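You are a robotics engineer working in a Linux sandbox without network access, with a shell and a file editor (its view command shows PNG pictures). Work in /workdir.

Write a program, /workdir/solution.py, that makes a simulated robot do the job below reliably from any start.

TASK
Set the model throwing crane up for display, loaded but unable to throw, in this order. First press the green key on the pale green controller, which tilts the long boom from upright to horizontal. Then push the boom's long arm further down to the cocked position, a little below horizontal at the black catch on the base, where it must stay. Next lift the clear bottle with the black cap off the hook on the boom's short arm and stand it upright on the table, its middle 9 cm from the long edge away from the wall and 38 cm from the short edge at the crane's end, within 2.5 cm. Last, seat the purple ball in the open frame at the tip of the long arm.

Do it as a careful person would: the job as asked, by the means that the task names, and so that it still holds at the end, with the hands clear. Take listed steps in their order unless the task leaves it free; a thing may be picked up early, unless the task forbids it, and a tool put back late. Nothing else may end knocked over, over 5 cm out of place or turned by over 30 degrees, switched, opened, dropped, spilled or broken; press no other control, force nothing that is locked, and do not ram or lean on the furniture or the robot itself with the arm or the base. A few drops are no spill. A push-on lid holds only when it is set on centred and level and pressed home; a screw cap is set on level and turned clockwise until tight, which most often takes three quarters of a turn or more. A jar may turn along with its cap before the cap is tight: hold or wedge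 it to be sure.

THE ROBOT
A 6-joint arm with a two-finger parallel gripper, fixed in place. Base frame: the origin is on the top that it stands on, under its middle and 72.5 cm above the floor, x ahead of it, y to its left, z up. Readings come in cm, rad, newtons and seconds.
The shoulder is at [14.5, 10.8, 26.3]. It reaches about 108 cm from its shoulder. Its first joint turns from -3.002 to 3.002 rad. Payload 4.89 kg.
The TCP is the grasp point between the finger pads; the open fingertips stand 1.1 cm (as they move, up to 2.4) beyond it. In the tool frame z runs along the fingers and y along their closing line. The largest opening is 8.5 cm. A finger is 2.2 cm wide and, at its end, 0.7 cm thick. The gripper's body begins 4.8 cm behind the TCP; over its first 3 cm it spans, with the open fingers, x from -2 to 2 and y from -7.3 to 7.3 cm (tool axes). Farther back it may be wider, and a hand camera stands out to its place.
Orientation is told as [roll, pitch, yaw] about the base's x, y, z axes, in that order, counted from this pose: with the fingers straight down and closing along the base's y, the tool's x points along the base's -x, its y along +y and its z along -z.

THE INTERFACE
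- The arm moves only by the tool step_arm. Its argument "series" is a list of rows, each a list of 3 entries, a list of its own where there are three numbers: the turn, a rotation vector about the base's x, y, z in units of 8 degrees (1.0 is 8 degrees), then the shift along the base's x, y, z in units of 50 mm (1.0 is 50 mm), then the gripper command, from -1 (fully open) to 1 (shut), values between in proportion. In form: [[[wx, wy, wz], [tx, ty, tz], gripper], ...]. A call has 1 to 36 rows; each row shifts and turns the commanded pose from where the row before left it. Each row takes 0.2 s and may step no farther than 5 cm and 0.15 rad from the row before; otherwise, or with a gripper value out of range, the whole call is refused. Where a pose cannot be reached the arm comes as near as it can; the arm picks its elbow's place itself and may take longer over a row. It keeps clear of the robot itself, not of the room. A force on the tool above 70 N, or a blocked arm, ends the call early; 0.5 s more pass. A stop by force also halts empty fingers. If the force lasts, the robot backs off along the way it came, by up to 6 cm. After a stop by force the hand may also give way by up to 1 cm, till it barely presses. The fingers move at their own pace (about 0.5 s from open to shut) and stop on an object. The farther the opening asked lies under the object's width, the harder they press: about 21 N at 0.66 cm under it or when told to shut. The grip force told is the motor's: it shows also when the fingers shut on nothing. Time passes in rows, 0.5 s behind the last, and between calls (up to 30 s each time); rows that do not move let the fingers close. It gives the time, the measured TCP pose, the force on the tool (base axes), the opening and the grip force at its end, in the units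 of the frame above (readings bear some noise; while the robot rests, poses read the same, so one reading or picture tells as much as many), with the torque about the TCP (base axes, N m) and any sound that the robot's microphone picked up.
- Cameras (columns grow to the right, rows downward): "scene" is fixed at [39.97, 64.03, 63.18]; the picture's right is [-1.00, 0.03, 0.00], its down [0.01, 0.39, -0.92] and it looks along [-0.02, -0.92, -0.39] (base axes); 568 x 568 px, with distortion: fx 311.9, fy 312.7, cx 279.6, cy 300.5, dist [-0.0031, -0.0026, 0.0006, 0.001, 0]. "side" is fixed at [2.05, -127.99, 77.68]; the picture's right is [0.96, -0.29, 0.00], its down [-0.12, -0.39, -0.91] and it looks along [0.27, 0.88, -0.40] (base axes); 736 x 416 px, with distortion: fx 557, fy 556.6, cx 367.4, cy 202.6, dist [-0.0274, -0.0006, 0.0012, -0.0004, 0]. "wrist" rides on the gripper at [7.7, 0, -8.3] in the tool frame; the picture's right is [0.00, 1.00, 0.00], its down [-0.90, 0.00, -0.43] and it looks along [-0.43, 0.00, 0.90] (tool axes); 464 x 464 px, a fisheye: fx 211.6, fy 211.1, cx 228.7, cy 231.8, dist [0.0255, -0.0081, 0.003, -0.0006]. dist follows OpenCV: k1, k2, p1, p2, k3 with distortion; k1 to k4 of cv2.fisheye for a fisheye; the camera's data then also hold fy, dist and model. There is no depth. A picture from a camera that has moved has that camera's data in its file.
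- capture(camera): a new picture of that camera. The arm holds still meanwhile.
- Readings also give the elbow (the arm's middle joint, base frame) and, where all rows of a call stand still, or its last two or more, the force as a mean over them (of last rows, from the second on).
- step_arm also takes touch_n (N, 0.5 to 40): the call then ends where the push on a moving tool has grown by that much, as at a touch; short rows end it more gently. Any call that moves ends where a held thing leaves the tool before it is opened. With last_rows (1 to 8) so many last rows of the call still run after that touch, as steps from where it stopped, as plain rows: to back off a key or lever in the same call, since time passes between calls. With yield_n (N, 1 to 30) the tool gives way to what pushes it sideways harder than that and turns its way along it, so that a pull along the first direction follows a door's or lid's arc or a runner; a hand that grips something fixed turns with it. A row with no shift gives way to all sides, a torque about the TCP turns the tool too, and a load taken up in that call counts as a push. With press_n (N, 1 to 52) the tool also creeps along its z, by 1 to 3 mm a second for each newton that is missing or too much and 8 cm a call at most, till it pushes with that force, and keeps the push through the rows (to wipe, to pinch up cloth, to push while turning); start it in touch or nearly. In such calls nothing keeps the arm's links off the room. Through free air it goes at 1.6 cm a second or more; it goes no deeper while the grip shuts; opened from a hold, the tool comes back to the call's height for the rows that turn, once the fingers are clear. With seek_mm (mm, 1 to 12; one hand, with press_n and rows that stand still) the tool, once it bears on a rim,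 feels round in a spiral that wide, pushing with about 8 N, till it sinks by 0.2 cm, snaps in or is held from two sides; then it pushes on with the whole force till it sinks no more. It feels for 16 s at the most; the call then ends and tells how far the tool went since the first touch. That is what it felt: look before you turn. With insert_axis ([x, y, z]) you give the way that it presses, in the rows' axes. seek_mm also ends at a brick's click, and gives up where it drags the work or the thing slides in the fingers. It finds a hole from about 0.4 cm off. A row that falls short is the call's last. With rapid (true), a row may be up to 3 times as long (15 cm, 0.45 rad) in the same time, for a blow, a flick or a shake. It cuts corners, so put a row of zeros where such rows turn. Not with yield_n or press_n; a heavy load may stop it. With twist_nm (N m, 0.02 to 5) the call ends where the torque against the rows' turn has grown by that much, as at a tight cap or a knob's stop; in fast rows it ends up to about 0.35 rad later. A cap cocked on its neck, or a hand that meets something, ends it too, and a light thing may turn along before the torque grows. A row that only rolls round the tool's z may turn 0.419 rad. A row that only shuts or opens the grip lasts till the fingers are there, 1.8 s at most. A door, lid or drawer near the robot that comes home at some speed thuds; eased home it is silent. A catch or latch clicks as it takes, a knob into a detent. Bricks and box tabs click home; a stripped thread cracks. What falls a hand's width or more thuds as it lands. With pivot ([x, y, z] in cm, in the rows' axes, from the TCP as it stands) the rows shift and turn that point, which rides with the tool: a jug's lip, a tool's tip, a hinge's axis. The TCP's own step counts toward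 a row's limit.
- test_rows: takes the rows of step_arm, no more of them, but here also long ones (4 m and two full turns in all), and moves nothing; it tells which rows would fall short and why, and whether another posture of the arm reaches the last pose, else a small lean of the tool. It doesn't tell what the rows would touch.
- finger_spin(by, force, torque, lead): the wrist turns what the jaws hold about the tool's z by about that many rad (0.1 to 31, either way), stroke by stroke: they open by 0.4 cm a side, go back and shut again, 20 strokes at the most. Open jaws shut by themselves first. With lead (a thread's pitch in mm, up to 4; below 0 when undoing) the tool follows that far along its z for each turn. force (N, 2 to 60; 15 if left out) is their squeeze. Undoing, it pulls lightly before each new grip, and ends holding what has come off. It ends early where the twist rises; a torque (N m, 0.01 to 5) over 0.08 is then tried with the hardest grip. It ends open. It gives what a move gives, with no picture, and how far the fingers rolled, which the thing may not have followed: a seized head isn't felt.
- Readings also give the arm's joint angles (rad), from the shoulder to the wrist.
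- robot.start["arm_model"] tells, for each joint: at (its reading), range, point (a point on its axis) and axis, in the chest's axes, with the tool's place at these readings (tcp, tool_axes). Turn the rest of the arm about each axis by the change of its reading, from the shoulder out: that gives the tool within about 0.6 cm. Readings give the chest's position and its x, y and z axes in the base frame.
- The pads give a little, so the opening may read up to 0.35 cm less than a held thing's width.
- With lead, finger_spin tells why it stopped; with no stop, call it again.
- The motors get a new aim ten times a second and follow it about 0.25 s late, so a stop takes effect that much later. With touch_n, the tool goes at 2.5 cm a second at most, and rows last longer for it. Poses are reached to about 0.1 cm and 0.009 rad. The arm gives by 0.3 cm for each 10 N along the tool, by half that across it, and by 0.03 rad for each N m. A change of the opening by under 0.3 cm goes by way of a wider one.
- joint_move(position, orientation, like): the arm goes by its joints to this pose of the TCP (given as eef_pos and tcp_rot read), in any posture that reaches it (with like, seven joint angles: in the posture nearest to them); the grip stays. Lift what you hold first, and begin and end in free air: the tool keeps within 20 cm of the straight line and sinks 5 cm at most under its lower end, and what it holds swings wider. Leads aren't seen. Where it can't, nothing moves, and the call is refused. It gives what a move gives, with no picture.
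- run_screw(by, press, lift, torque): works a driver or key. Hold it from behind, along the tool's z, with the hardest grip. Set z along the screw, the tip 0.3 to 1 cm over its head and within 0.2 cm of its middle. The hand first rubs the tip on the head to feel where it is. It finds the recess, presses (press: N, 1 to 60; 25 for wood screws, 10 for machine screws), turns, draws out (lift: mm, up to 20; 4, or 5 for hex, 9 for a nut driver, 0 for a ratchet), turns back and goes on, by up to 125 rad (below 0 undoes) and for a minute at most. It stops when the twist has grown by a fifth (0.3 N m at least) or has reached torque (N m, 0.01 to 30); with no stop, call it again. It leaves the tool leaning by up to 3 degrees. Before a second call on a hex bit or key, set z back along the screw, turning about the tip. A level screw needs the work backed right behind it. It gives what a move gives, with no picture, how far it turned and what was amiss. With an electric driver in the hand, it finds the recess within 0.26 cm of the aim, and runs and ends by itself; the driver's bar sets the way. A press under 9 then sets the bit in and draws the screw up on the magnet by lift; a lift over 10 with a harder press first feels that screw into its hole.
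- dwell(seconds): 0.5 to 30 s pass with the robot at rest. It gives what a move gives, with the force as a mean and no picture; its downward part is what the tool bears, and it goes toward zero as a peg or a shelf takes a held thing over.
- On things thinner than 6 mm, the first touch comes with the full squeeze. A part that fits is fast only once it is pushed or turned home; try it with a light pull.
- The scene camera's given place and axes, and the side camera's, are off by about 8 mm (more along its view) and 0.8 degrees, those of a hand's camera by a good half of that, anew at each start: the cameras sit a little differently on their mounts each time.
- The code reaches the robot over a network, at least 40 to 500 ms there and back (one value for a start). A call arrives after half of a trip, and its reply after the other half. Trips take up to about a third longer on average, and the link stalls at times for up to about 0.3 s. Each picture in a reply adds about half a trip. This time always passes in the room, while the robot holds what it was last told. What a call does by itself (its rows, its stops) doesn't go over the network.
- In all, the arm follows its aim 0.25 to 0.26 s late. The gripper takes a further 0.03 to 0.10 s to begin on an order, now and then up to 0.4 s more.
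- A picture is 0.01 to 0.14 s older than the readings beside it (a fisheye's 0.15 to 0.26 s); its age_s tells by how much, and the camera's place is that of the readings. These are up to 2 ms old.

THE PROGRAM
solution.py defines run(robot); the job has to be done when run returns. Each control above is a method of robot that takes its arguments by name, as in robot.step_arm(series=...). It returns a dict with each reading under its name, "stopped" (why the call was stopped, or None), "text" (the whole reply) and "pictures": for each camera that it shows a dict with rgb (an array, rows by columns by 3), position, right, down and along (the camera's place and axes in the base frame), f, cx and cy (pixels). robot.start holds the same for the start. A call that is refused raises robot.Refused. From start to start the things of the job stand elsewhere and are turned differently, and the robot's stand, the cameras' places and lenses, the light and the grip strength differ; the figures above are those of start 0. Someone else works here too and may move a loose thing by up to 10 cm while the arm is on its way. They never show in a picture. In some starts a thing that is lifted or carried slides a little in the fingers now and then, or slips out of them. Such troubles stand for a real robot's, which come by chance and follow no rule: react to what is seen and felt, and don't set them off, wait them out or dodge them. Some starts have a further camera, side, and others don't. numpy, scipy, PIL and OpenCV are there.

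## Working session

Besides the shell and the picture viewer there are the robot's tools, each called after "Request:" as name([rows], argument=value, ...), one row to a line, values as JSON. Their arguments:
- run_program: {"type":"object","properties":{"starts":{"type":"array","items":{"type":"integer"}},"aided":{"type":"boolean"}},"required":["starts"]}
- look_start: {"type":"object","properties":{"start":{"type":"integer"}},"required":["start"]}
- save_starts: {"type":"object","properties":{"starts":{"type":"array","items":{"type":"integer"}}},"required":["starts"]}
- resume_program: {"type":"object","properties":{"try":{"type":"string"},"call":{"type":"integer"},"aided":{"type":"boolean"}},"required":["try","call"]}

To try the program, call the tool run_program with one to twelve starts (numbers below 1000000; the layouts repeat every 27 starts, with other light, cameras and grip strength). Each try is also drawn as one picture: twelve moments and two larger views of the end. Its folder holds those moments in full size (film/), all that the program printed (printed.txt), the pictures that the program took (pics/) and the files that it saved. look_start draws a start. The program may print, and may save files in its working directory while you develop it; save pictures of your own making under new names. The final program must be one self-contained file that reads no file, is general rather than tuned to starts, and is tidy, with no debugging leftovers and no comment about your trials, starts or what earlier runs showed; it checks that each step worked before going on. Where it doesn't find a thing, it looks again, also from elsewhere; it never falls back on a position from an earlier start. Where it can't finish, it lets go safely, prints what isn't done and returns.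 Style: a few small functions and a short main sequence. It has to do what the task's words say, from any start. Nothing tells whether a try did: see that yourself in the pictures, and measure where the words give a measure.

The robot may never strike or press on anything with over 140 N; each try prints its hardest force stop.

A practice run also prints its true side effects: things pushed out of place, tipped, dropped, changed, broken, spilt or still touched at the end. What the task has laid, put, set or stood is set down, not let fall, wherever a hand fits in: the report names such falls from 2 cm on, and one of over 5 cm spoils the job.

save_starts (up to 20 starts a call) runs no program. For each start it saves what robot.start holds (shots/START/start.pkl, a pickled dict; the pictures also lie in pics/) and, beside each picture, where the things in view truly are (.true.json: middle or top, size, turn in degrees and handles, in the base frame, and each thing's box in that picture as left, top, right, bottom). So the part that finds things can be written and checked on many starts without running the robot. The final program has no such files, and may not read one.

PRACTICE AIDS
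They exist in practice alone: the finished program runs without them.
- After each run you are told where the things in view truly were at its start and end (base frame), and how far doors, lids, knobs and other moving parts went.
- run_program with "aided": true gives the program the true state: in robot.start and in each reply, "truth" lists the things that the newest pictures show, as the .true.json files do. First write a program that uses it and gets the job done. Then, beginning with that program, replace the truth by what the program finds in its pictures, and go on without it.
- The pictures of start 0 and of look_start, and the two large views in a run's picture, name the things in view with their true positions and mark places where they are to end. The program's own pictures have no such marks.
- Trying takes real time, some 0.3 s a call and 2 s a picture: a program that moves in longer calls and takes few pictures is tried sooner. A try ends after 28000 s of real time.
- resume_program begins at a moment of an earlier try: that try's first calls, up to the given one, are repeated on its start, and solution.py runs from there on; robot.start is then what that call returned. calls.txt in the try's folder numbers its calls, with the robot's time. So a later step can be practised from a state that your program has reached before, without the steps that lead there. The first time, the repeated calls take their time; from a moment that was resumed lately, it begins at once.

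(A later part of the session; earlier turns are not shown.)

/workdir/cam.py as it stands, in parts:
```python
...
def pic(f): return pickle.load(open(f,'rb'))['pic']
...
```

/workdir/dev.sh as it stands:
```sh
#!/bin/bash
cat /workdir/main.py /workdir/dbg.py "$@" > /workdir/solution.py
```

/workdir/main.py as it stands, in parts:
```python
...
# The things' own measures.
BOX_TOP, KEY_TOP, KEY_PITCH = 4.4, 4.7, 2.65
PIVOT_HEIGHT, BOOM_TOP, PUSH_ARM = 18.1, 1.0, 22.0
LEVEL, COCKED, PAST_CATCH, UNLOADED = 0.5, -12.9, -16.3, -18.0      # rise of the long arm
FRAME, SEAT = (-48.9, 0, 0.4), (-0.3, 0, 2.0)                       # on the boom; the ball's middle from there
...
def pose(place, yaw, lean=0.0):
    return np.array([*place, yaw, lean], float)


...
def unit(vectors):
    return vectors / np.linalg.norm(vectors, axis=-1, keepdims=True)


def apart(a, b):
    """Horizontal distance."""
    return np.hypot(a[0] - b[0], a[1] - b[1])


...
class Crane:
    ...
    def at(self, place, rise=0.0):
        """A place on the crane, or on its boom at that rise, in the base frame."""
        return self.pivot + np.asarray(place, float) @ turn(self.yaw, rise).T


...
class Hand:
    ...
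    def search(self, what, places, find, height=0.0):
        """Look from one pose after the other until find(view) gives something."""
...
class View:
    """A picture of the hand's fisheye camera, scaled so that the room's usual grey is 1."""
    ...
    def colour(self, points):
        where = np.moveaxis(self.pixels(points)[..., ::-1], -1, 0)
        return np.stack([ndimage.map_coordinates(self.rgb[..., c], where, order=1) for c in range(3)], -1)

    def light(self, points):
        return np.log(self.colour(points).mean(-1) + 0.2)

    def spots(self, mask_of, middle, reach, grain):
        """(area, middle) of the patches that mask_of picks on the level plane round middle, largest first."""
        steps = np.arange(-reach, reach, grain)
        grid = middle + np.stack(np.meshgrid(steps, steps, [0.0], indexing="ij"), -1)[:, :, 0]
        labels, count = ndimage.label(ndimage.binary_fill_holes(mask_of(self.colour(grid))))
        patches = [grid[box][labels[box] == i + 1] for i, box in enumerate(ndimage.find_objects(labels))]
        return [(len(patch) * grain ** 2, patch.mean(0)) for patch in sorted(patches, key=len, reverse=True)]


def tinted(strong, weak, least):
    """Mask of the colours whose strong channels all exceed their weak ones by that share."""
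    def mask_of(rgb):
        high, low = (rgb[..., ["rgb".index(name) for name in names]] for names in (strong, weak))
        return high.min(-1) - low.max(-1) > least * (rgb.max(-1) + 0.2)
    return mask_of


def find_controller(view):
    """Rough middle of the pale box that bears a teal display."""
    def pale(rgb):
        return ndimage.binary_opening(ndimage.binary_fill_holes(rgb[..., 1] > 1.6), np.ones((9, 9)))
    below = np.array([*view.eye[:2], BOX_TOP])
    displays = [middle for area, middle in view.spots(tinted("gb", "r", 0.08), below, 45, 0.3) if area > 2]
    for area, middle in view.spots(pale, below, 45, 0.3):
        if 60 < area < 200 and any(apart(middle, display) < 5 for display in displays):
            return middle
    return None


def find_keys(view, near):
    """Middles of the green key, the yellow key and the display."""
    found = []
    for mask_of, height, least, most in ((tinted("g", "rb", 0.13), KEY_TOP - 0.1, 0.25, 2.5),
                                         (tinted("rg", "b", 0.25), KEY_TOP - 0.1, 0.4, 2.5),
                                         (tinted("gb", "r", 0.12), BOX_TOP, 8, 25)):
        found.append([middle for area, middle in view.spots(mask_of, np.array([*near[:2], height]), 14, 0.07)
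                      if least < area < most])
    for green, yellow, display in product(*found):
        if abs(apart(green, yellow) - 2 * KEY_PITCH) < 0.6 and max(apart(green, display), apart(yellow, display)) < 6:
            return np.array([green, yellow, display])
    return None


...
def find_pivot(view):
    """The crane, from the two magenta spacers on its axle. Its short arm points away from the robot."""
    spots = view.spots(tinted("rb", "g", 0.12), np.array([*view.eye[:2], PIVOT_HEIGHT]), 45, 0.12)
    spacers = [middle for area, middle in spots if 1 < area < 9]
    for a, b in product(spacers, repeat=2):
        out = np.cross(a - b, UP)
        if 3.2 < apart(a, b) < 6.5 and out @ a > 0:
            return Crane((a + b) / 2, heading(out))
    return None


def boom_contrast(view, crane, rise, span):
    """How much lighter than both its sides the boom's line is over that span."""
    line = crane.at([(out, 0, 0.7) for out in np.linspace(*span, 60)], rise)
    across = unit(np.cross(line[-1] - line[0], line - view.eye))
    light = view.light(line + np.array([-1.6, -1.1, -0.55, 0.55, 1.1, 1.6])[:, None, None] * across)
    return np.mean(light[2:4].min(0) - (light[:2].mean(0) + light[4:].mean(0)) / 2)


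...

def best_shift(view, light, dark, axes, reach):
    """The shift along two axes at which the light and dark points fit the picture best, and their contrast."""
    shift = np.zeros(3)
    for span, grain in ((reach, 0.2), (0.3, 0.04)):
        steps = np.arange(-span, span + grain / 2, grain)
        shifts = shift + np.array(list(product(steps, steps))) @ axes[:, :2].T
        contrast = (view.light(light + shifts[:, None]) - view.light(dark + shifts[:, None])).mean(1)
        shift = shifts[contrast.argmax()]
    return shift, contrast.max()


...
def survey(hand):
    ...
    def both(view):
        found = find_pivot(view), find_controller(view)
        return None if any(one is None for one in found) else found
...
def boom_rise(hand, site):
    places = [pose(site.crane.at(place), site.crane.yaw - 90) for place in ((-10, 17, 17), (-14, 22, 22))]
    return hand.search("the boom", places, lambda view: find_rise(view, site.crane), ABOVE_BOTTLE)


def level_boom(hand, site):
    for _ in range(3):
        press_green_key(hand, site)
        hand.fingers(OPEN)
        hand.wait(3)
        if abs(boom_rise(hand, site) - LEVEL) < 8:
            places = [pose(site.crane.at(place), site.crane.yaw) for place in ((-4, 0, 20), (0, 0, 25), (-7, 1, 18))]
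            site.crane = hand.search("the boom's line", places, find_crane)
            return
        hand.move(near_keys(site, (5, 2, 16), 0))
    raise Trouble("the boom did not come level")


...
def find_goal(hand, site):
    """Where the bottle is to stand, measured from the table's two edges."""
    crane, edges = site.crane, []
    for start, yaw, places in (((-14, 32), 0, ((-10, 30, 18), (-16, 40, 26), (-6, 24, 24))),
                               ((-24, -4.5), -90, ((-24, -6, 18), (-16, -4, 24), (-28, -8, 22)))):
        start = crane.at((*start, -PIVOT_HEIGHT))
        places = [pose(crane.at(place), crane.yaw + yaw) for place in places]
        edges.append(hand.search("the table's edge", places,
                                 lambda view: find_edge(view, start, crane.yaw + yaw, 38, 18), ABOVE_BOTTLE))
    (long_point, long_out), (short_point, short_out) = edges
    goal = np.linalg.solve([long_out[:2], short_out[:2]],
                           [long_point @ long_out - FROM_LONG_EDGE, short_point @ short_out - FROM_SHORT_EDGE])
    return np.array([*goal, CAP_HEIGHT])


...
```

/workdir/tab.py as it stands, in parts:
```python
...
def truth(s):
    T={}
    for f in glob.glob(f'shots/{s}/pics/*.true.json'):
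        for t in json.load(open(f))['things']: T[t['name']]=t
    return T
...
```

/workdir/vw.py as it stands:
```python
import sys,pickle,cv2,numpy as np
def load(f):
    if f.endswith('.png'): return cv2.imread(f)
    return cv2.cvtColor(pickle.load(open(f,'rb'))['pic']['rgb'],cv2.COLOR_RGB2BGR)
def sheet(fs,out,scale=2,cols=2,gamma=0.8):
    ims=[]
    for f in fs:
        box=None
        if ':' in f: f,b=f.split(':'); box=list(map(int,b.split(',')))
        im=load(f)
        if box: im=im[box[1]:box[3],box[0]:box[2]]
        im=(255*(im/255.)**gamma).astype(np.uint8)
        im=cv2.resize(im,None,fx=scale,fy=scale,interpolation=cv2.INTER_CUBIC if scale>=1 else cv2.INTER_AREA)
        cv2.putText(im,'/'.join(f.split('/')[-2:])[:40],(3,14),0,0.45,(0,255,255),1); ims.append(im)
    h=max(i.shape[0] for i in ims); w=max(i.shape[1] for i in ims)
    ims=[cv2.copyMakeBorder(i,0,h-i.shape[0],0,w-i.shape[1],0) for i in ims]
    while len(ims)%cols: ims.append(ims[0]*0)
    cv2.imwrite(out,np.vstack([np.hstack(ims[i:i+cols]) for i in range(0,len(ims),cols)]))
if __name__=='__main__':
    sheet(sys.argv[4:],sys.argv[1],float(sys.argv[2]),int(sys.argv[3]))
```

View /workdir/v/a.png

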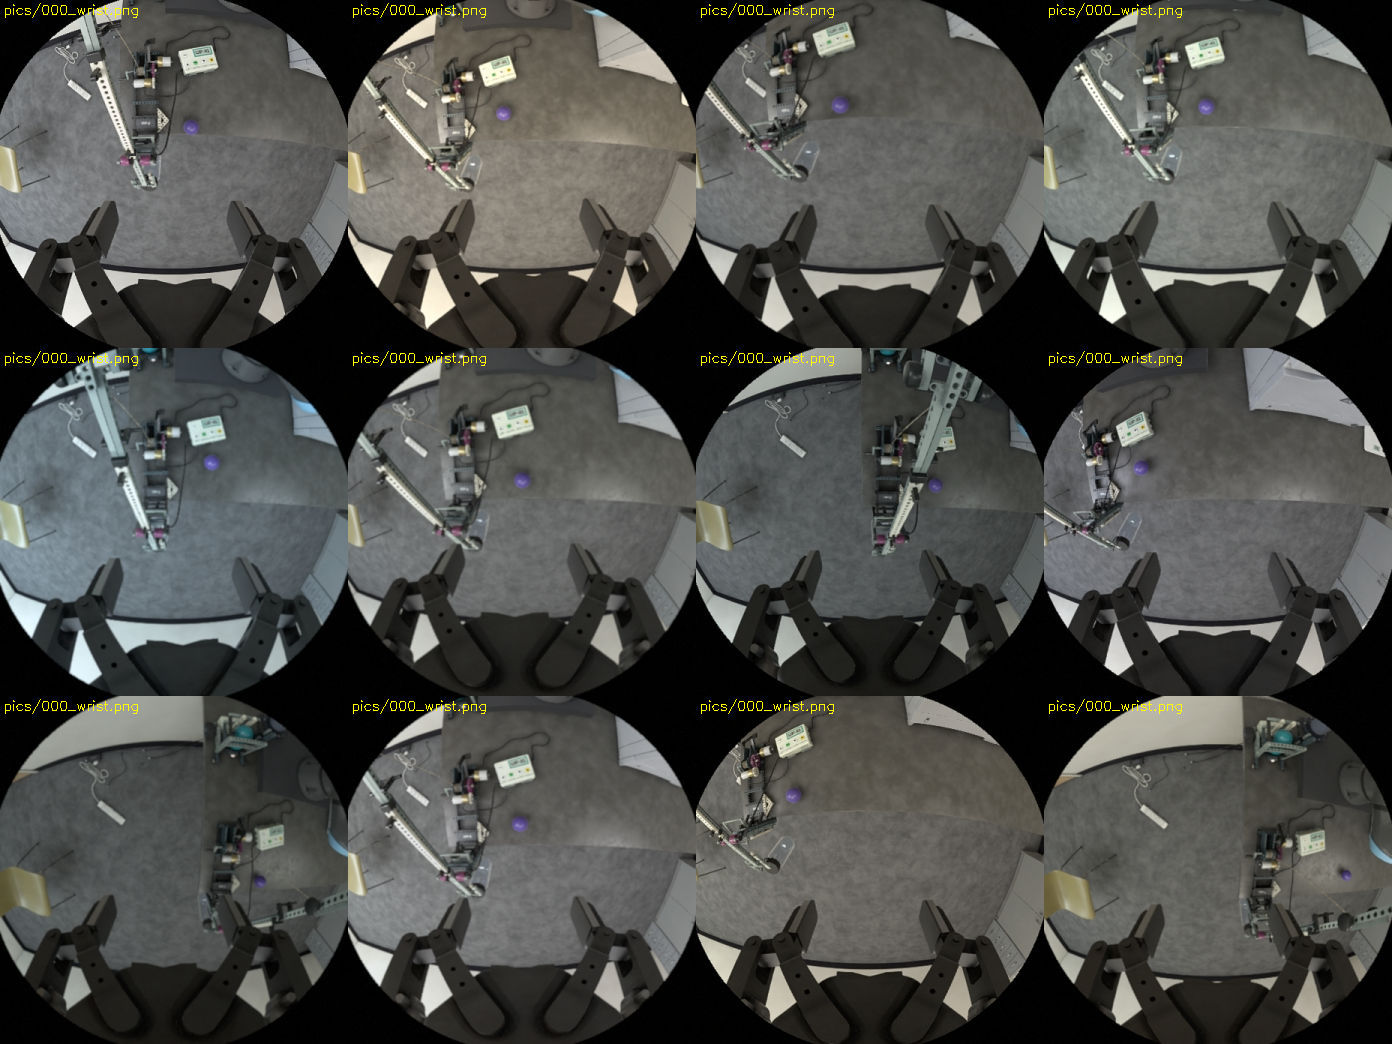

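```bash
cd /workdir && cat > t6.py <<'EOF'
from main import *
from tab import truth
import pickle,time
Z=np.zeros(6); np.set_printoptions(precision=2,suppress=True)
for st in range(27):
    v=View(pickle.load(open(f'shots/{st}/start.pkl','rb'))['pictures']['wrist'],Z); T=truth(st); o=np.array(T['long boom']['pivot'])
    box=o+[-29.2,17.7,-13.7]
    steps=np.arange(-45,45,0.3)
    grid=np.array([*v.eye[:2],BOX_TOP])+np.stack(np.meshgrid(steps,steps,[0.0],indexing='ij'),-1)[:,:,0]
    rgb=v.colour(grid)
    m=ndimage.binary_opening(ndimage.binary_fill_holes(rgb[...,1]>1.6),np.ones((9,9)))
    lab,n=ndimage.label(m); out=[]
    for i in range(n):
        p=grid[lab==i+1]; r=cv2.minAreaRect(p[:,:2].astype(np.float32)); c=np.median(rgb[lab==i+1],0)
        if 40<len(p)*.09<250: out.append('%s a%.0f %.1fx%.1f %s'%('BOX' if apart(p.mean(0),box)<3 else str(p.mean(0)[:2].round()),len(p)*.09,max(r[1]),min(r[1]),c))
    print(st,out)
EOF
python t6.py
```

```text
0 ['[  9. -41.] a76 9.6x8.1 [2.28 2.27 2.17]', '[ 14. -51.] a88 17.4x9.4 [2.22 2.35 2.26]', 'BOX a88 11.2x8.3 [2.38 2.45 2.23]', '[ 46. -39.] a92 26.4x4.2 [2.79 2.75 2.63]']
1 ['[  8. -40.] a113 14.0x9.1 [2.17 2.19 2.15]', '[13. 38.] a45 11.7x4.7 [1.58 1.65 1.75]', '[20. 38.] a75 10.2x9.3 [1.78 1.81 1.86]', 'BOX a88 10.9x8.4 [2.31 2.47 2.31]']
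2 ['[21. 32.] a93 15.6x7.8 [1.83 1.86 1.91]', 'BOX a97 11.1x9.2 [2.4  2.49 2.27]']
3 ['[ 13. -40.] a57 12.0x5.7 [2.13 2.12 2.05]', 'BOX a93 11.0x8.7 [2.36 2.44 2.22]']
4 ['[  0. -46.] a41 7.5x5.4 [2.37 2.34 2.23]', '[  6. -52.] a69 15.8x6.4 [1.73 1.83 1.77]', '[ 29. -43.] a70 14.5x5.4 [1.82 1.95 1.87]', 'BOX a91 11.4x8.2 [2.34 2.4  2.16]', '[ 56. -35.] a65 17.7x4.3 [2.7  2.61 2.45]']
5 ['[  8. -43.] a105 17.7x7.8 [2.45 2.44 2.39]', '[15. 29.] a135 15.3x11.4 [1.71 1.78 1.88]', 'BOX a87 10.9x8.3 [2.52 2.61 2.4 ]']
6 ['[ 51. -19.] a53 11.1x6.0 [1.83 1.94 1.88]']
7 ['[10. -6.] a78 20.1x4.4 [1.68 1.81 1.73]', '[ 26. -15.] a65 18.2x4.2 [1.96 2.1  1.98]', 'BOX a52 7.8x7.5 [1.74 1.93 1.73]', '[ 59. -23.] a56 14.9x4.6 [2.85 2.79 2.55]']
8 ['[ 6. 29.] a42 9.7x5.5 [1.61 1.69 1.81]', 'BOX a93 11.1x8.9 [2.4  2.54 2.34]']
9 ['BOX a94 12.2x8.1 [2.48 2.56 2.27]']
10 ['[ -0. -42.] a171 16.1x12.4 [2.38 2.36 2.27]', '[ 30. -47.] a69 17.3x4.6 [1.96 2.12 2.05]', 'BOX a85 11.1x8.1 [2.51 2.6  2.37]', '[ 54. -38.] a48 15.5x3.6 [3.08 3.02 2.81]']
11 ['[ 14. -44.] a137 19.5x9.0 [2.38 2.37 2.29]', '[16. 29.] a50 8.1x7.5 [1.63 1.67 1.74]', 'BOX a86 10.8x8.2 [2.39 2.48 2.29]', '[ 57. -50.] a47 14.2x3.9 [2.46 2.49 2.49]']
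12 ['[  9. -37.] a82 14.6x8.9 [1.81 1.93 1.85]', '[ 11. -61.] a198 21.0x11.7 [2.42 2.42 2.33]', '[ 33. -33.] a116 24.2x6.3 [1.85 2.01 1.9 ]', 'BOX a90 11.5x8.1 [2.44 2.54 2.29]', '[ 63. -30.] a57 15.2x4.1 [2.88 2.84 2.61]']
13 ['[ 13. -42.] a59 12.6x5.7 [2.49 2.48 2.4 ]', '[19. 29.] a147 13.5x12.3 [1.73 1.78 1.83]', 'BOX a91 10.9x8.7 [2.45 2.55 2.32]', '[ 46. -49.] a51 15.9x3.7 [2.87 2.88 2.75]']
14 ['[ -0. -18.] a88 27.9x3.8 [1.62 1.76 1.69]', '[ 32. -28.] a116 29.1x4.5 [1.8  1.97 1.89]', 'BOX a86 11.5x8.0 [2.42 2.55 2.29]', '[ 58. -28.] a51 15.0x3.3 [2.74 2.73 2.53]']
15 ['[ -1. -39.] a79 18.7x5.3 [2.34 2.33 2.27]', '[ 35. -47.] a41 13.0x3.4 [1.61 1.74 1.7 ]', 'BOX a89 11.4x8.2 [2.42 2.52 2.32]', '[ 50. -40.] a63 14.3x5.1 [1.93 2.08 2.04]']
16 ['[21. 38.] a233 31.5x10.8 [1.84 1.87 1.91]', 'BOX a97 10.9x9.4 [2.51 2.65 2.4 ]']
17 ['BOX a86 11.9x8.1 [2.58 2.62 2.36]']
18 ['[ 10. -43.] a166 15.9x11.4 [2.41 2.42 2.34]', '[12. 35.] a58 13.1x6.0 [1.59 1.66 1.75]', '[19. 34.] a44 12.3x4.3 [1.64 1.71 1.79]', '[25. 36.] a48 7.5x6.9 [1.8  1.84 1.88]', 'BOX a85 10.8x8.2 [2.52 2.63 2.41]']
19 ['[18. 35.] a175 18.6x11.7 [1.81 1.87 1.92]', 'BOX a95 11.1x8.9 [2.49 2.61 2.4 ]']
20 ['[  3. -39.] a89 12.3x7.5 [2.12 2.12 2.07]', '[ 27. -49.] a52 12.6x4.7 [1.8  1.94 1.9 ]', 'BOX a84 11.0x8.0 [2.26 2.34 2.21]', '[ 52. -39.] a59 17.7x4.0 [2.27 2.31 2.26]']
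21 ['[21. 37.] a239 17.7x15.9 [1.8  1.86 1.9 ]', '[ 15. -39.] a47 9.0x5.7 [2.32 2.32 2.25]', 'BOX a94 11.2x8.8 [2.44 2.57 2.34]']
22 ['BOX a88 11.2x8.2 [2.61 2.7  2.5 ]', '[ 45. -48.] a65 16.5x4.6 [2.04 2.19 2.17]', '[ 64. -39.] a41 12.3x3.9 [3.11 3.03 2.88]']
23 ['[  2. -42.] a126 12.9x11.1 [2.39 2.37 2.33]', '[12. 33.] a76 18.8x6.5 [1.66 1.71 1.81]', '[17. 34.] a82 18.5x5.6 [1.73 1.78 1.89]', '[22. 36.] a66 14.0x6.2 [1.8  1.84 1.93]', 'BOX a86 10.9x8.1 [2.56 2.64 2.45]']
24 ['[ 12. -43.] a94 15.3x7.8 [2.49 2.48 2.4 ]', '[ 17. -54.] a42 9.3x5.1 [2.02 2.17 2.12]', 'BOX a89 11.1x8.4 [2.46 2.54 2.3 ]', '[ 46. -43.] a111 28.0x6.1 [2.9  2.86 2.7 ]']
25 ['BOX a92 12.2x8.2 [2.49 2.56 2.32]']
26 ['[ 15. -39.] a48 10.8x5.1 [2.37 2.36 2.28]', '[21. 32.] a101 12.3x10.2 [1.65 1.7  1.76]', 'BOX a89 10.8x8.6 [2.38 2.37 2.23]']
```

```bash
cd /workdir && python vw.py v/b.png 1 3 runs/003_start0/{over,c1,e1}_wrist.pkl runs/008_start0/{s1,s2,f0}_wrist.pkl; python - <<'EOF'
from cam import pic
import numpy as np
for f in('003_start0/over','003_start0/c1','003_start0/e1','008_start0/s1','008_start0/s2','008_start0/f0'): print(f,np.round(pic('runs/'+f+'_wrist.pkl')['position'],1),np.round(pic('runs/'+f+'_wrist.pkl')['along'],2))
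EOF
```

```text
003_start0/over [ 42.4 -10.3  53.3] [ 0.43  0.   -0.9 ]
003_start0/c1 [ 32.2 -10.   33.5] [ 0.43 -0.   -0.9 ]
003_start0/e1 [ 32.4 -12.1  43.3] [ 0.43  0.   -0.9 ]
008_start0/s1 [39.3  0.7 40. ] [ 0.56  0.   -0.83]
008_start0/s2 [ 34.6 -14.5  44.4] [ 0.3 -0.3 -0.9]
008_start0/f0 [ 25.  -21.4  36.2] [ 0.   -0.43 -0.9 ]
```

View /workdir/v/b.png

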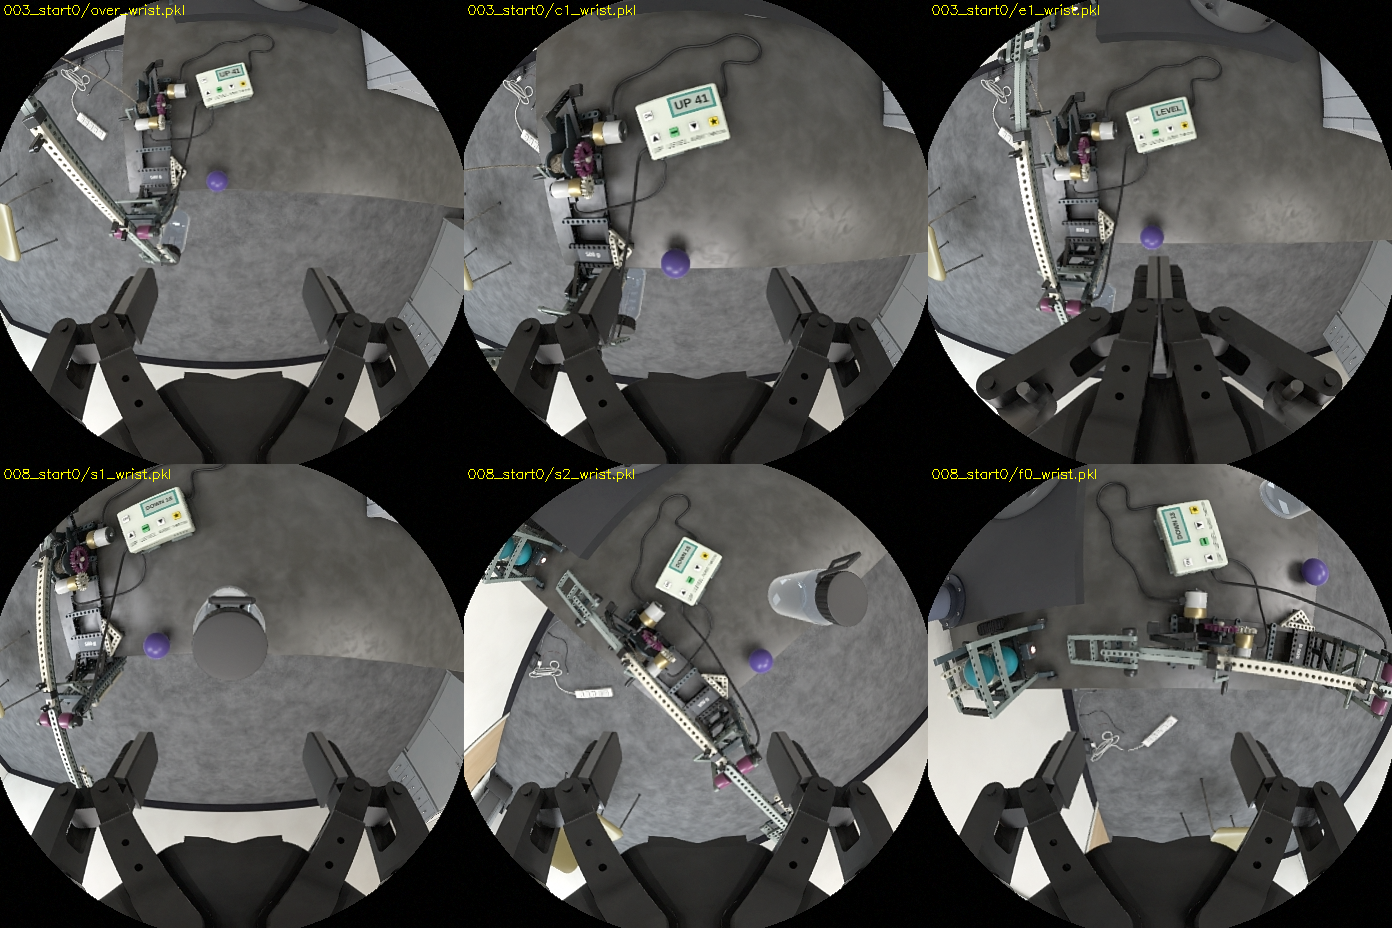

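```bash
cd /workdir && cat > t7.py <<'EOF'
from main import *
from cam import pic
import glob
Z=np.zeros(6); np.set_printoptions(precision=2,suppress=True,linewidth=220)
V=lambda f:View(pic('runs/'+f+'_wrist.pkl'),Z)
cr=Crane(np.array([59.4,-28.9,18.1]),0)
offs=np.arange(-2.4,2.5,0.3); print(offs)
for f,rise in(('003_start0/c1',41),('003_start0/over',41),('003_start0/e1',.6),('004_start0/a1',.6),('004_start0/a3',-12.9),('008_start0/s2',-18),('008_start0/s1',-18),('008_start0/f0',-18)):
    v=V(f)
    for span in((-26,-4),(3,14),(-44,-31)):
        line=cr.at([(o,0,0) for o in np.linspace(*span,60)],rise)
        across=unit(np.cross(line[-1]-line[0],line-v.eye))
        print(f,span,v.light(line+offs[:,None,None]*across).mean(1))
EOF
python t7.py; ls runs/*/ | head -150 | tr '\n' ' '
```

```text
[-2.4 -2.1 -1.8 -1.5 -1.2 -0.9 -0.6 -0.3 -0.   0.3  0.6  0.9  1.2  1.5  1.8  2.1  2.4]
003_start0/c1 (-26, -4) [-1.27 -1.26 -1.28 -1.22 -1.07 -0.98 -0.93 -0.89 -0.85 -0.92 -0.89 -0.89 -0.81 -0.99 -0.96 -0.92 -0.85]
003_start0/c1 (3, 14) [-0.28 -0.31 -0.32 -0.33 -0.33 -0.32 -0.3  -0.44 -0.5  -0.43 -0.46 -0.54 -0.58 -0.58 -0.6  -0.61 -0.63]
003_start0/c1 (-44, -31) [-1.61 -1.61 -1.61 -1.61 -1.61 -1.61 -1.61 -1.61 -1.61 -1.61 -1.61 -1.61 -1.61 -1.61 -1.61 -1.61 -1.61]
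003_start0/over (-26, -4) [ 0.33  0.26  0.25  0.24  0.92  0.71  1.02  0.88  0.47  0.01 -0.13 -0.09  0.15  0.26  0.33  0.33  0.31]
003_start0/over (3, 14) [ 0.48  0.38  0.15  0.45  0.94  0.87  0.96  0.62  0.17  0.03  0.06 -0.    0.24  0.53  0.58  0.51  0.4 ]
003_start0/over (-44, -31) [-1.61 -1.61 -1.61 -1.61 -1.61 -1.61 -1.61 -1.6  -1.59 -1.58 -1.58 -1.59 -1.57 -1.57 -1.56 -1.55 -1.54]
003_start0/e1 (-26, -4) [0.45 0.44 0.37 0.91 1.01 0.59 1.   1.15 0.6  0.08 0.   0.25 0.32 0.26 0.28 0.37 0.39]
003_start0/e1 (3, 14) [-0.33 -0.34 -0.32 -0.26 -0.3  -0.38 -0.32 -0.37 -0.47 -0.5  -0.49 -0.45 -0.45 -0.45 -0.47 -0.49 -0.52]
003_start0/e1 (-44, -31) [-0.18  0.12  0.16 -0.08  0.08  0.59  0.66  0.33  0.44  0.57  0.01  0.19  0.26  0.34  0.28  0.01  0.05]
004_start0/a1 (-26, -4) [-0.39 -0.5  -0.51 -0.43 -0.31  0.25  0.33  0.18 -0.17  0.27  0.28 -0.07 -0.31 -0.39 -0.49 -0.56 -0.4 ]
004_start0/a1 (3, 14) [-0.6  -0.67 -0.72 -0.69 -0.79 -0.16  0.47  0.51  0.81  0.97  0.72 -0.5  -0.72 -1.02 -1.06 -0.63 -0.65]
004_start0/a1 (-44, -31) [ 0.09  0.11  0.09 -0.15 -0.15  0.08  0.4   0.66  0.21  0.48  0.39  0.07 -0.26 -0.3  -0.18  0.03  0.04]
004_start0/a3 (-26, -4) [-0.5  -0.53 -0.65 -0.41 -0.34  0.27  0.34  0.15 -0.08  0.26  0.29 -0.14 -0.31 -0.36 -0.47 -0.56 -0.63]
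004_start0/a3 (3, 14) [-0.77 -0.93 -1.11 -1.16 -1.08 -0.76 -0.16 -0.32 -0.13  0.09  0.05 -0.53 -0.67 -1.03 -1.06 -0.99 -1.  ]
004_start0/a3 (-44, -31) [ 0.06  0.05 -0.05 -0.15 -0.17  0.18  0.43  0.64  0.32  0.52  0.31 -0.   -0.3  -0.15 -0.28 -0.25 -0.18]
008_start0/s2 (-26, -4) [ 0.37  0.39  0.41  0.39  0.81  0.94  0.65  0.63  1.    0.85  0.13  0.01  0.12 -0.02 -0.19 -0.15 -0.06]
008_start0/s2 (3, 14) [0.35 0.37 0.35 0.34 0.8  0.96 0.52 0.59 0.96 0.74 0.11 0.07 0.31 0.3  0.39 0.48 0.39]
008_start0/s2 (-44, -31) [ 0.16  0.3   0.18 -0.07  0.02  0.57  0.59  0.59  0.34  0.25  0.08 -0.26 -0.21 -0.15 -0.17 -0.21 -0.37]
008_start0/s1 (-26, -4) [ 0.29  0.3   0.5   0.99  0.58  1.    0.77  0.4  -0.11 -0.1  -0.34  0.3   0.27  0.26  0.36  0.39  0.4 ]
008_start0/s1 (3, 14) [ 0.3   0.3   0.57  0.93  0.48  1.09  0.69  0.26 -0.07 -0.1  -0.24  0.41  0.61  0.53  0.51  0.45  0.45]
008_start0/s1 (-44, -31) [-1.6  -1.57 -1.53 -1.49 -1.34 -1.26 -1.26 -1.23 -1.28 -1.34 -1.26 -1.22 -1.17 -1.12 -1.1  -1.11 -1.08]
008_start0/f0 (-26, -4) [ 0.36  0.35  0.37  0.36  0.22  0.91  0.94  0.57  0.54  1.07  1.04  0.13 -0.05 -0.09 -0.14 -0.16 -0.11]
008_start0/f0 (3, 14) [-1.61 -1.61 -1.61 -1.61 -1.61 -1.61 -1.61 -1.61 -1.61 -1.61 -1.61 -1.61 -1.61 -1.61 -1.61 -1.61 -1.61]
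008_start0/f0 (-44, -31) [ 0.16  0.43  0.43  0.17  0.09  0.09  0.61  0.64  0.52  0.58  0.28  0.2  -0.22 -0.16 -0.14 -0.04 -0.1 ]
runs/003_start0/: b1_wrist.pkl b2_wrist.pkl b3_wrist.pkl c1_wrist.pkl c2_wrist.pkl c3_side.pkl c3_wrist.pkl calls.txt d0_side.pkl d1_side.pkl d2_side.pkl d3_side.pkl e1_wrist.pkl film film.png over_wrist.pkl pics printed.txt solution.py  runs/004_start0/: a1_wrist.pkl a2_wrist.pkl a3_side.pkl a3_wrist.pkl calls.txt film film.png pics printed.txt solution.py  runs/005_start0/: calls.txt film film.png h0_wrist.pkl h1_wrist.pkl h2_wrist.pkl h3_wrist.pkl h4_wrist.pkl h5_wrist.pkl h6_wrist.pkl pics printed.txt solution.py  runs/006_start0/: calls.txt film film.png g0_scene.pkl g1_scene.pkl g2_scene.pkl pics printed.txt solution.py  runs/007_start0/: calls.txt film film.png l0_side.pkl l0_wrist.pkl l1_side.pkl l1_wrist.pkl l2_side.pkl l2_wrist.pkl l3_side.pkl l3_wrist.pkl l4_side.pkl l4_wrist.pkl l5_side.pkl l5_wrist.pkl p0_wrist.pkl p1_scene.pkl p1_side.pkl p1_wrist.pkl pics printed.txt solution.py  runs/008_start0/: calls.txt f0_wrist.pkl f1_side.pkl f1_wrist.pkl f2_side.pkl f2_wrist.pkl film film.png pics printed.txt s0_wrist.pkl s1_wrist.pkl s2_wrist.pkl s3_wrist.pkl solution.py 
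```

```bash
cd /workdir && python - <<'EOF'
import re
s=open('main.py').read()
a=s.index('def find_controller(view):'); b=s.index('def find_keys(')
s=s[:a]+'''def find_controller(view):
    """Rough middle of the pale box, known by its sides."""
    def pale(rgb):
        return ndimage.binary_opening(ndimage.binary_fill_holes(rgb[..., 1] > 1.7), np.ones((9, 9)))
    for area, patch in view.patches(pale, np.array([*view.eye[:2], BOX_TOP]), 45, 0.3):
        sides = np.sort(cv2.minAreaRect(patch[:, :2].astype(np.float32))[1])
        red, green, blue = np.median(view.colour(patch), axis=0)
        if np.abs(sides - BOX_SIDES).max() < 1.2 and area > 0.88 * sides.prod() and green > 1.03 * blue:
            return patch.mean(0)
    return None


'''+s[b:]
s=s.replace('''    def spots(self, mask_of, middle, reach, grain):
        """(area, middle) of the patches that mask_of picks on the level plane round middle, largest first."""''','''    def patches(self, mask_of, middle, reach, grain):
        """(area, points) of the patches that mask_of picks on the level plane round middle, largest first."""''')
s=s.replace('''        return [(len(patch) * grain ** 2, patch.mean(0)) for patch in sorted(patches, key=len, reverse=True)]
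''','''        return [(len(patch) * grain ** 2, patch) for patch in sorted(patches, key=len, reverse=True)]
''')
s=s.replace('''        found.append([middle for area, middle in view.spots(mask_of, np.array([*near[:2], height]), 14, 0.07)
                      if least < area < most])''','''        patches = view.patches(mask_of, np.array([*near[:2], height]), 14, 0.07)
        found.append([patch.mean(0) for area, patch in patches if least < area < most])''')
s=s.replace('''    spots = view.spots(tinted("rb", "g", 0.12), np.array([*view.eye[:2], PIVOT_HEIGHT]), 45, 0.12)
    spacers = [middle for area, middle in spots if 1 < area < 9]''','''    patches = view.patches(tinted("rb", "g", 0.12), np.array([*view.eye[:2], PIVOT_HEIGHT]), 45, 0.12)
    spacers = [patch.mean(0) for area, patch in patches if 1 < area < 9]''')
s=s.replace("BOX_TOP, KEY_TOP, KEY_PITCH = 4.4, 4.7, 2.65","BOX_SIDES, BOX_TOP, KEY_TOP, KEY_PITCH = (8.5, 11.2), 4.4, 4.7, 2.65")
s=s.replace("LEVEL, COCKED, PAST_CATCH, UNLOADED = 0.5, -12.9, -16.3, -18.0      # rise of the long arm","UPRIGHT, LEVEL, COCKED, PAST_CATCH, UNLOADED = 41.0, 0.5, -12.9, -16.3, -18.0      # rise of the long arm")
a=s.index('def boom_contrast('); b=s.index('def best_shift(')
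s=s[:a]+'''def boom_contrast(view, crane, rise):
    """How much lighter than both its sides the boom's white top would be, for that crane and rise."""
    outs = np.r_[np.linspace(-26, -3, 50), np.linspace(3, 14, 24)]
    rails = crane.at([[(out, side, 0.85) for out in outs] for side in (-0.55, 0.55)], rise)
    line = rails.mean(0)
    across = unit(np.cross(line[-1] - line[0], line - view.eye))
    return view.light(rails).mean() - view.light(line + np.array([-1.5, -1.15, 1.15, 1.5])[:, None, None] * across).mean()


def find_crane(view, rise):
    """The crane as seen from straight above its boom, which gives its line exactly."""
    best = find_pivot(view)
    if best is None:
        return None
    for sides, yaws in ((np.arange(-0.9, 1, 0.3), np.arange(-12, 12, 0.7)),
                        (np.arange(-0.3, 0.31, 0.05), np.arange(-1, 1.01, 0.1))):
        guesses = [Crane(best.at((0, side, 0)), best.yaw + yaw) for side, yaw in product(sides, yaws)]
        best = max(guesses, key=lambda crane: boom_contrast(view, crane, rise))
    return best if boom_contrast(view, best, rise) > 0.25 else None


def find_rise(view, crane):
    """The long arm's angle above the horizontal, from a view beside the crane."""
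    contrast, rise = max((boom_contrast(view, crane, rise), rise) for rise in np.arange(-24, 46, 0.25))
    return rise if contrast > 0.25 else None


'''+s[b:]
open('main.py','w').write(s)
EOF
cat > t5.py <<'EOF'
from main import *
from cam import pic
from tab import truth
import pickle,time
Z=np.zeros(6); np.set_printoptions(precision=2,suppress=True)
V=lambda f:View(pic('runs/'+f+'_wrist.pkl'),Z)
for st in range(27):
    v=View(pickle.load(open(f'shots/{st}/start.pkl','rb'))['pictures']['wrist'],Z); T=truth(st); o=np.array(T['long boom']['pivot'])
    c=find_crane(v,41); b=find_controller(v)
    print(st,v.eye,'piv',c and (c.pivot-o,round(c.yaw,1),round(boom_contrast(v,c,41),2)),'box',None if b is None else b-o-[-29.2,17.7,-13.7], find_rise(v,Crane(o,0)))
cr=Crane(np.array([59.4,-28.9,18.1]),0)
for f in('003_start0/c1','003_start0/over','003_start0/e1','008_start0/s2','008_start0/s1','008_start0/f0'): 
    r=find_rise(V(f),cr); print(f,r,r and boom_contrast(V(f),cr,r))
for f,r in (('004_start0/a1',.5),('004_start0/a3',-13)):
    c=find_crane(V(f),r); print(f,V(f).eye,c and (c.pivot,c.yaw,boom_contrast(V(f),c,r)))
EOF
python t5.py
```

```text
0 [ 44.85 -19.64  56.4 ] piv (array([-0.13, -0.24,  0.  ]), np.float64(-0.6), np.float32(0.82)) box [-0.2  -0.15  0.  ] 41.0
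1 [42.05 -2.91 60.02] piv (array([0.1 , 0.97, 0.  ]), np.float64(0.1), np.float32(0.71)) box [0.33 0.84 0.  ] 39.0
2 [51.02 -0.87 52.84] piv (array([0.26, 0.08, 0.  ]), np.float64(0.8), np.float32(0.73)) box [-0.03  0.3   0.  ] 41.75
3 [47.85 -7.91 57.44] piv (array([ 0.02, -0.66,  0.  ]), np.float64(-1.3), np.float32(0.82)) box [ 0.35 -0.07  0.  ] 42.0
4 [ 37.73 -21.87  57.75] piv (array([0.7 , 0.62, 0.  ]), np.float64(0.6), np.float32(0.73)) box [0.   0.56 0.  ] 39.5
5 [39.36 -9.83 53.95] piv (array([-0.18, -0.09,  0.  ]), np.float64(-0.1), np.float32(0.81)) box [-0.06 -0.62  0.  ] 40.75
6 [ 23.63 -35.68  62.51] piv (array([ 1.03, -0.94,  0.  ]), np.float64(0.1), np.float32(0.63)) box None 40.5
7 [ 36.14 -35.06  55.59] piv (array([-0.04, -0.11,  0.  ]), np.float64(-0.4), np.float32(0.77)) box None 40.75
8 [39.71 14.93 53.91] piv None box [ 0.24 -0.57  0.  ] None
9 [ 19.52 -49.02  54.25] piv None box [-0.08 -1.48  0.  ] None
10 [ 36.41 -17.67  63.08] piv (array([0.09, 0.45, 0.  ]), np.float64(0.6), np.float32(0.86)) box [-0.21  0.42  0.  ] 40.0
11 [45.15 -9.99 55.22] piv (array([0.6 , 0.39, 0.  ]), np.float64(0.0), np.float32(0.7)) box [ 0.7 -0.3  0. ] 41.25
12 [ 41.62 -26.7   56.38] piv (array([0.8 , 0.69, 0.  ]), np.float64(0.5), np.float32(0.97)) box [0.49 0.65 0.  ] 8.75
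13 [47.64 -8.92 57.24] piv (array([-0.42, -0.88,  0.  ]), np.float64(-0.5), np.float32(0.85)) box [ 0.06 -0.87  0.  ] 42.5
14 [ 29.86 -29.15  62.79] piv (array([-0.27,  0.39,  0.  ]), np.float64(0.7), np.float32(1.17)) box [-0.7   0.51  0.  ] 40.25
15 [ 33.77 -23.17  60.89] piv (array([0.69, 0.09, 0.  ]), np.float64(0.4), np.float32(0.75)) box [ 0.26 -0.18  0.  ] 42.5
16 [52.63 13.24 53.85] piv None box [0.99 0.51 0.  ] 40.25
17 [ 13.65 -51.95  55.55] piv None box [-0.07 -0.99  0.  ] None
18 [45.41 -5.79 63.3 ] piv (array([0.12, 0.83, 0.  ]), np.float64(0.7), np.float32(0.84)) box [0.21 0.35 0.  ] 39.25
19 [45.42 -0.62 53.59] piv (array([-0.62, -0.54,  0.  ]), np.float64(1.3), np.float32(0.81)) box [-0.75  0.02  0.  ] 41.25
20 [ 37.62 -18.56  58.57] piv (array([-0.45, -0.02,  0.  ]), np.float64(-0.8), np.float32(0.7)) box [-0.41  0.24  0.  ] 39.75
21 [48.95  0.97 58.87] piv (array([-0.22, -1.3 ,  0.  ]), np.float64(-0.9), np.float32(0.83)) box [-0.28 -0.18  0.  ] 42.25
22 [ 34.73 -17.47  63.17] piv (array([0.31, 0.2 , 0.  ]), np.float64(0.3), np.float32(0.82)) box [-0.42  0.02  0.  ] 41.0
23 [35.61 -3.02 63.39] piv (array([0.56, 0.08, 0.  ]), np.float64(0.3), np.float32(0.83)) box [0.16 0.26 0.  ] 42.0
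24 [ 45.29 -18.12  54.1 ] piv (array([ 0.31, -0.45,  0.  ]), np.float64(0.0), np.float32(0.82)) box [ 0.54 -0.71  0.  ] 43.75
25 [ 18.28 -46.97  54.38] piv None box [ 1.04 -0.1   0.  ] None
26 [47.69 -6.7  54.93] piv (array([0.06, 0.08, 0.  ]), np.float64(-0.7), np.float32(0.69)) box [0.81 0.14 0.  ] 40.5
003_start0/c1 None None
003_start0/over 41.25 0.7338647
003_start0/e1 2.5 0.47632185
008_start0/s2 -17.75 0.73569906
008_start0/s1 -16.25 0.509938
008_start0/f0 31.0 1.0330406
004_start0/a1 [ 29.77 -28.98  40.22] None
004_start0/a3 [ 29.78 -29.02  38.32] None
```

```bash
cd /workdir && python - <<'EOF'
s=open('main.py').read()
s=s.replace("found = find_pivot(view), find_controller(view)","found = find_crane(view, UPRIGHT), find_controller(view)")
s=s.replace('''    places = [pose(site.crane.at(place), site.crane.yaw - 90) for place in ((-10, 17, 17), (-14, 22, 22))]
''','''    places = [pose(site.crane.at(place), site.crane.yaw - 90, -15) for place in ((-10, 15, 17), (-14, 20, 22))]
''')
s=s.replace('''hand.search("the boom's line", places, find_crane)''','''hand.search("the boom's line", places, lambda view: find_crane(view, LEVEL))''')
s=s.replace('''((-24, -4.5), -90, ((-24, -6, 18), (-16, -4, 24), (-28, -8, 22)))):''','''((-28, -5.5), -90, ((-26, -11, 18), (-18, -9, 24), (-30, -13, 22)))):''')
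open('main.py','w').write(s)
EOF
./dev.sh
```

```text
(no output)
```

Request:
run_program(starts=[0])

```text
start 0: the program ran to its end; ended at 198 s after 86 calls; force stops 0; side effects: none; picture: runs/009_start0/film.png
truly, at the start (base frame, cm): level key middle [31.7, -12.3, 4.5], slid to -0.0 (shut 0.0, open 0.2); long boom middle [51.3, -28.9, 25.2], turned to -0.0 degrees (shut 0.0, open 54.0); drinking bottle middle [75.2, -28.9, -8.6], turned 90.0 degrees; grey table middle [16.2, 53.8, -36.2], turned 90.0 degrees; plastic ball middle [53.3, -12.8, 2.6], turned 174.0 degrees; boom ball frame top [22.8, -29.0, 50.4], turned -180.0 degrees; winch string middle [32.5, -29.0, 22.1]; angle sensor cable middle [46.3, -19.3, 8.6]
truly, at the end (base frame, cm): level key middle [31.7, -12.3, 4.5], slid to -0.0 (shut 0.0, open 0.2); long boom middle [49.2, -28.9, 14.8], turned to 59.0 degrees (shut 0.0, open 54.0); drinking bottle middle [46.5, 6.6, 12.9], turned 90.0 degrees; grey table middle [16.2, 53.8, -36.2], turned 90.0 degrees; plastic ball middle [7.5, -26.6, 2.6], turned 69.0 degrees; boom ball frame top [12.8, -29.0, 3.4], turned -180.0 degrees; plastic ball middle [-2.2, -28.8, 12.2], turned -12.0 degrees; ball gate middle [1.5, -29.1, 5.6], turned to 0.2 degrees (shut 0.0, open 95.0); plastic ball middle [-1.2, -29.3, 7.1], turned 85.0 degrees; cart front wheel middle [4.1, -23.8, 1.1], turned to -26.4 degrees (shut 0.0, open 360.0); ball cart middle [-2.6, -29.7, 10.9], turned 94.0 degrees; cart front wheel middle [4.9, -34.5, 1.1], turned to -29.7 degrees (shut 0.0, open 360.0); cart lamp key middle [-8.3, -30.1, 7.1], slid to -0.0 (shut 0.0, open 0.2); cart wheel middle [-6.6, -23.3, 2.8], turned to -13.3 degrees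 (shut 0.0, open 360.0); cart wheel middle [-5.7, -36.6, 2.8], turned to -14.6 degrees (shut 0.0, open 360.0); boom catch middle [27.1, -26.5, 6.2], turned to -0.0 degrees (shut 0.0, open 20.0)
truly, parts that move: level key slides from 0 (shut) to 2 (open) mm: -0 at the start, -0 to 1.8 on the way, -0 at the end; long boom turns from 0 (shut) to 54 (open) degrees: -0 at the start, -0 to 59 on the way, 59 at the end; winch motor pinion turns from 0 (shut) to 360 (open) degrees: 0 at the start, 0 to 1059.4 on the way, 1059.4 at the end; boom catch turns from 0 (shut) to 20 (open) degrees: -0 at the start, -0 to -0 on the way, -0 at the end; winch crank turns from 0 (shut) to 360 (open) degrees: 0 at the start, 0 to 706.3 on the way, 706.3 at the end; throw key slides from 0 (shut) to 2 (open) mm: -0 at the start, -0 to -0 on the way, -0 at the end; arm key slides from 0 (shut) to 2 (open) mm: -0 at the start, -0 to -0 on the way, -0 at the end; up key slides from 0 (shut) to 2 (open) mm: -0 at the start, -0 to -0 on the way, -0 at the end
[-0.4, -0.9, 0.4] w 8.51  
59 capture
  find_ball -> [53.36, -12.88, 2.6]  (0.0s)
60 step_arm 3  t 141.7 [53.09, -11.92, 9.04] [-0.0, -10.0, -90.0] F [0.7, 0.6, -1.4] w 8.51  
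61 step_arm 14 5 t 145.3 [53.44, -12.95, 2.93] [-0.0, -10.0, -90.0] F [0.6, 1.0, 0.4] w 8.51  
62 step_arm 3  t 146.8 [53.42, -12.89, 3.0] [-0.0, -10.0, -90.0] F [0.7, 0.4, 1.1] w 5.17  
63 step_arm 10  t 149.4 [53.5, -10.66, 14.74] [-0.0, -10.0, -90.0] F [-0.8, -1.3, 0.0] w 5.17  
64 step_arm 21  t 154.2 [11.75, -28.74, 16.01] [0.0, 0.0, -180.0] F [0.3, 0.2, -0.8] w 5.11  
65 step_arm 7  t 156.2 [11.88, -29.14, 7.2] [-0.0, 0.0, 180.0] F [-0.2, 0.0, 0.4] w 5.11  
66 step_arm 27 3 t 159.6 [11.86, -29.16, 5.58] [-0.0, 0.0, 180.0] F [0.2, -0.3, -0.5] w 5.11 STOP stopped in row 14: the force on the tool changed by as much as was asked; the commanded pose now lies on the r 
67 step_arm 3  t 161.0 [11.87, -29.14, 5.57] [-0.0, 0.0, 180.0] F [-0.3, 0.3, 0.6] w 8.53  
68 step_arm 8  t 163.1 [11.84, -29.05, 14.59] [-0.0, 0.0, 180.0] F [-0.1, -0.3, 0.1] w 8.53  
69 capture
  find_ball -> [9.02, -26.87, 5.11]  (0.0s)
70 step_arm 33  t 170.4 [53.73, -9.05, 38.34] [0.0, 0.0, -0.0] F [-0.2, 0.3, 0.4] w 8.53  
71 capture
  find_ball -> None  (0.0s)
72 step_arm 9  t 173.7 [53.73, 12.94, 38.13] [0.0, 0.0, 0.0] F [-0.7, 0.1, -0.4] w 8.53  
73 capture
  find_ball -> None  (0.0s)
74 step_arm 16  t 177.6 [35.61, -14.87, 37.84] [0.0, -0.0, -90.0] F [-0.1, 0.0, -0.4] w 8.53  
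75 capture
  find_ball -> [7.54, -26.69, 2.6]  (0.0s)
76 step_arm 16  t 181.7 [5.13, -26.34, 16.72] [-4.0, -10.0, -29.0] F [-0.4, -6.8, 38.9] w 8.58  
77 capture
  find_ball -> None  (0.0s)
78 step_arm 21  t 186.5 [54.07, -8.84, 37.2] [-0.0, 0.0, -1.0] F [-0.3, 0.0, -0.1] w 8.51  
79 capture
  find_ball -> None  (0.0s)
80 step_arm 9  t 189.0 [53.55, 13.16, 37.63] [-0.0, -0.0, -0.0] F [-0.4, 0.5, 0.2] w 8.51  
81 capture
  find_ball -> None  (0.0s)
82 step_arm 16  t 192.9 [35.72, -14.65, 37.82] [0.0, 0.0, -90.0] F [1.0, 0.0, -0.1] w 8.51  
83 capture
  find_ball -> [7.54, -26.71, 2.6]  (0.0s)
84 step_arm 16  t 197.0 [6.11, -25.89, 14.67] [0.0, -10.0, -30.0] F [0.5, -0.6, 0.2] w 8.51  
85 capture
  find_ball -> [7.64, -26.57, 2.6]  (0.0s)
86 step_arm 3  t 197.9 [6.16, -25.94, 13.74] [-0.0, -10.0, -30.0] F [-0.7, 0.2, -0.3] w 8.51  ["out of reach, approached as far as the arm can: row 1 (row 1: the arm would meet the robot's body; short by 1.9 cm and 0.0 rad)"]
Stopped: the arm did not get through (out of reach). Not done: seat the ball.
```

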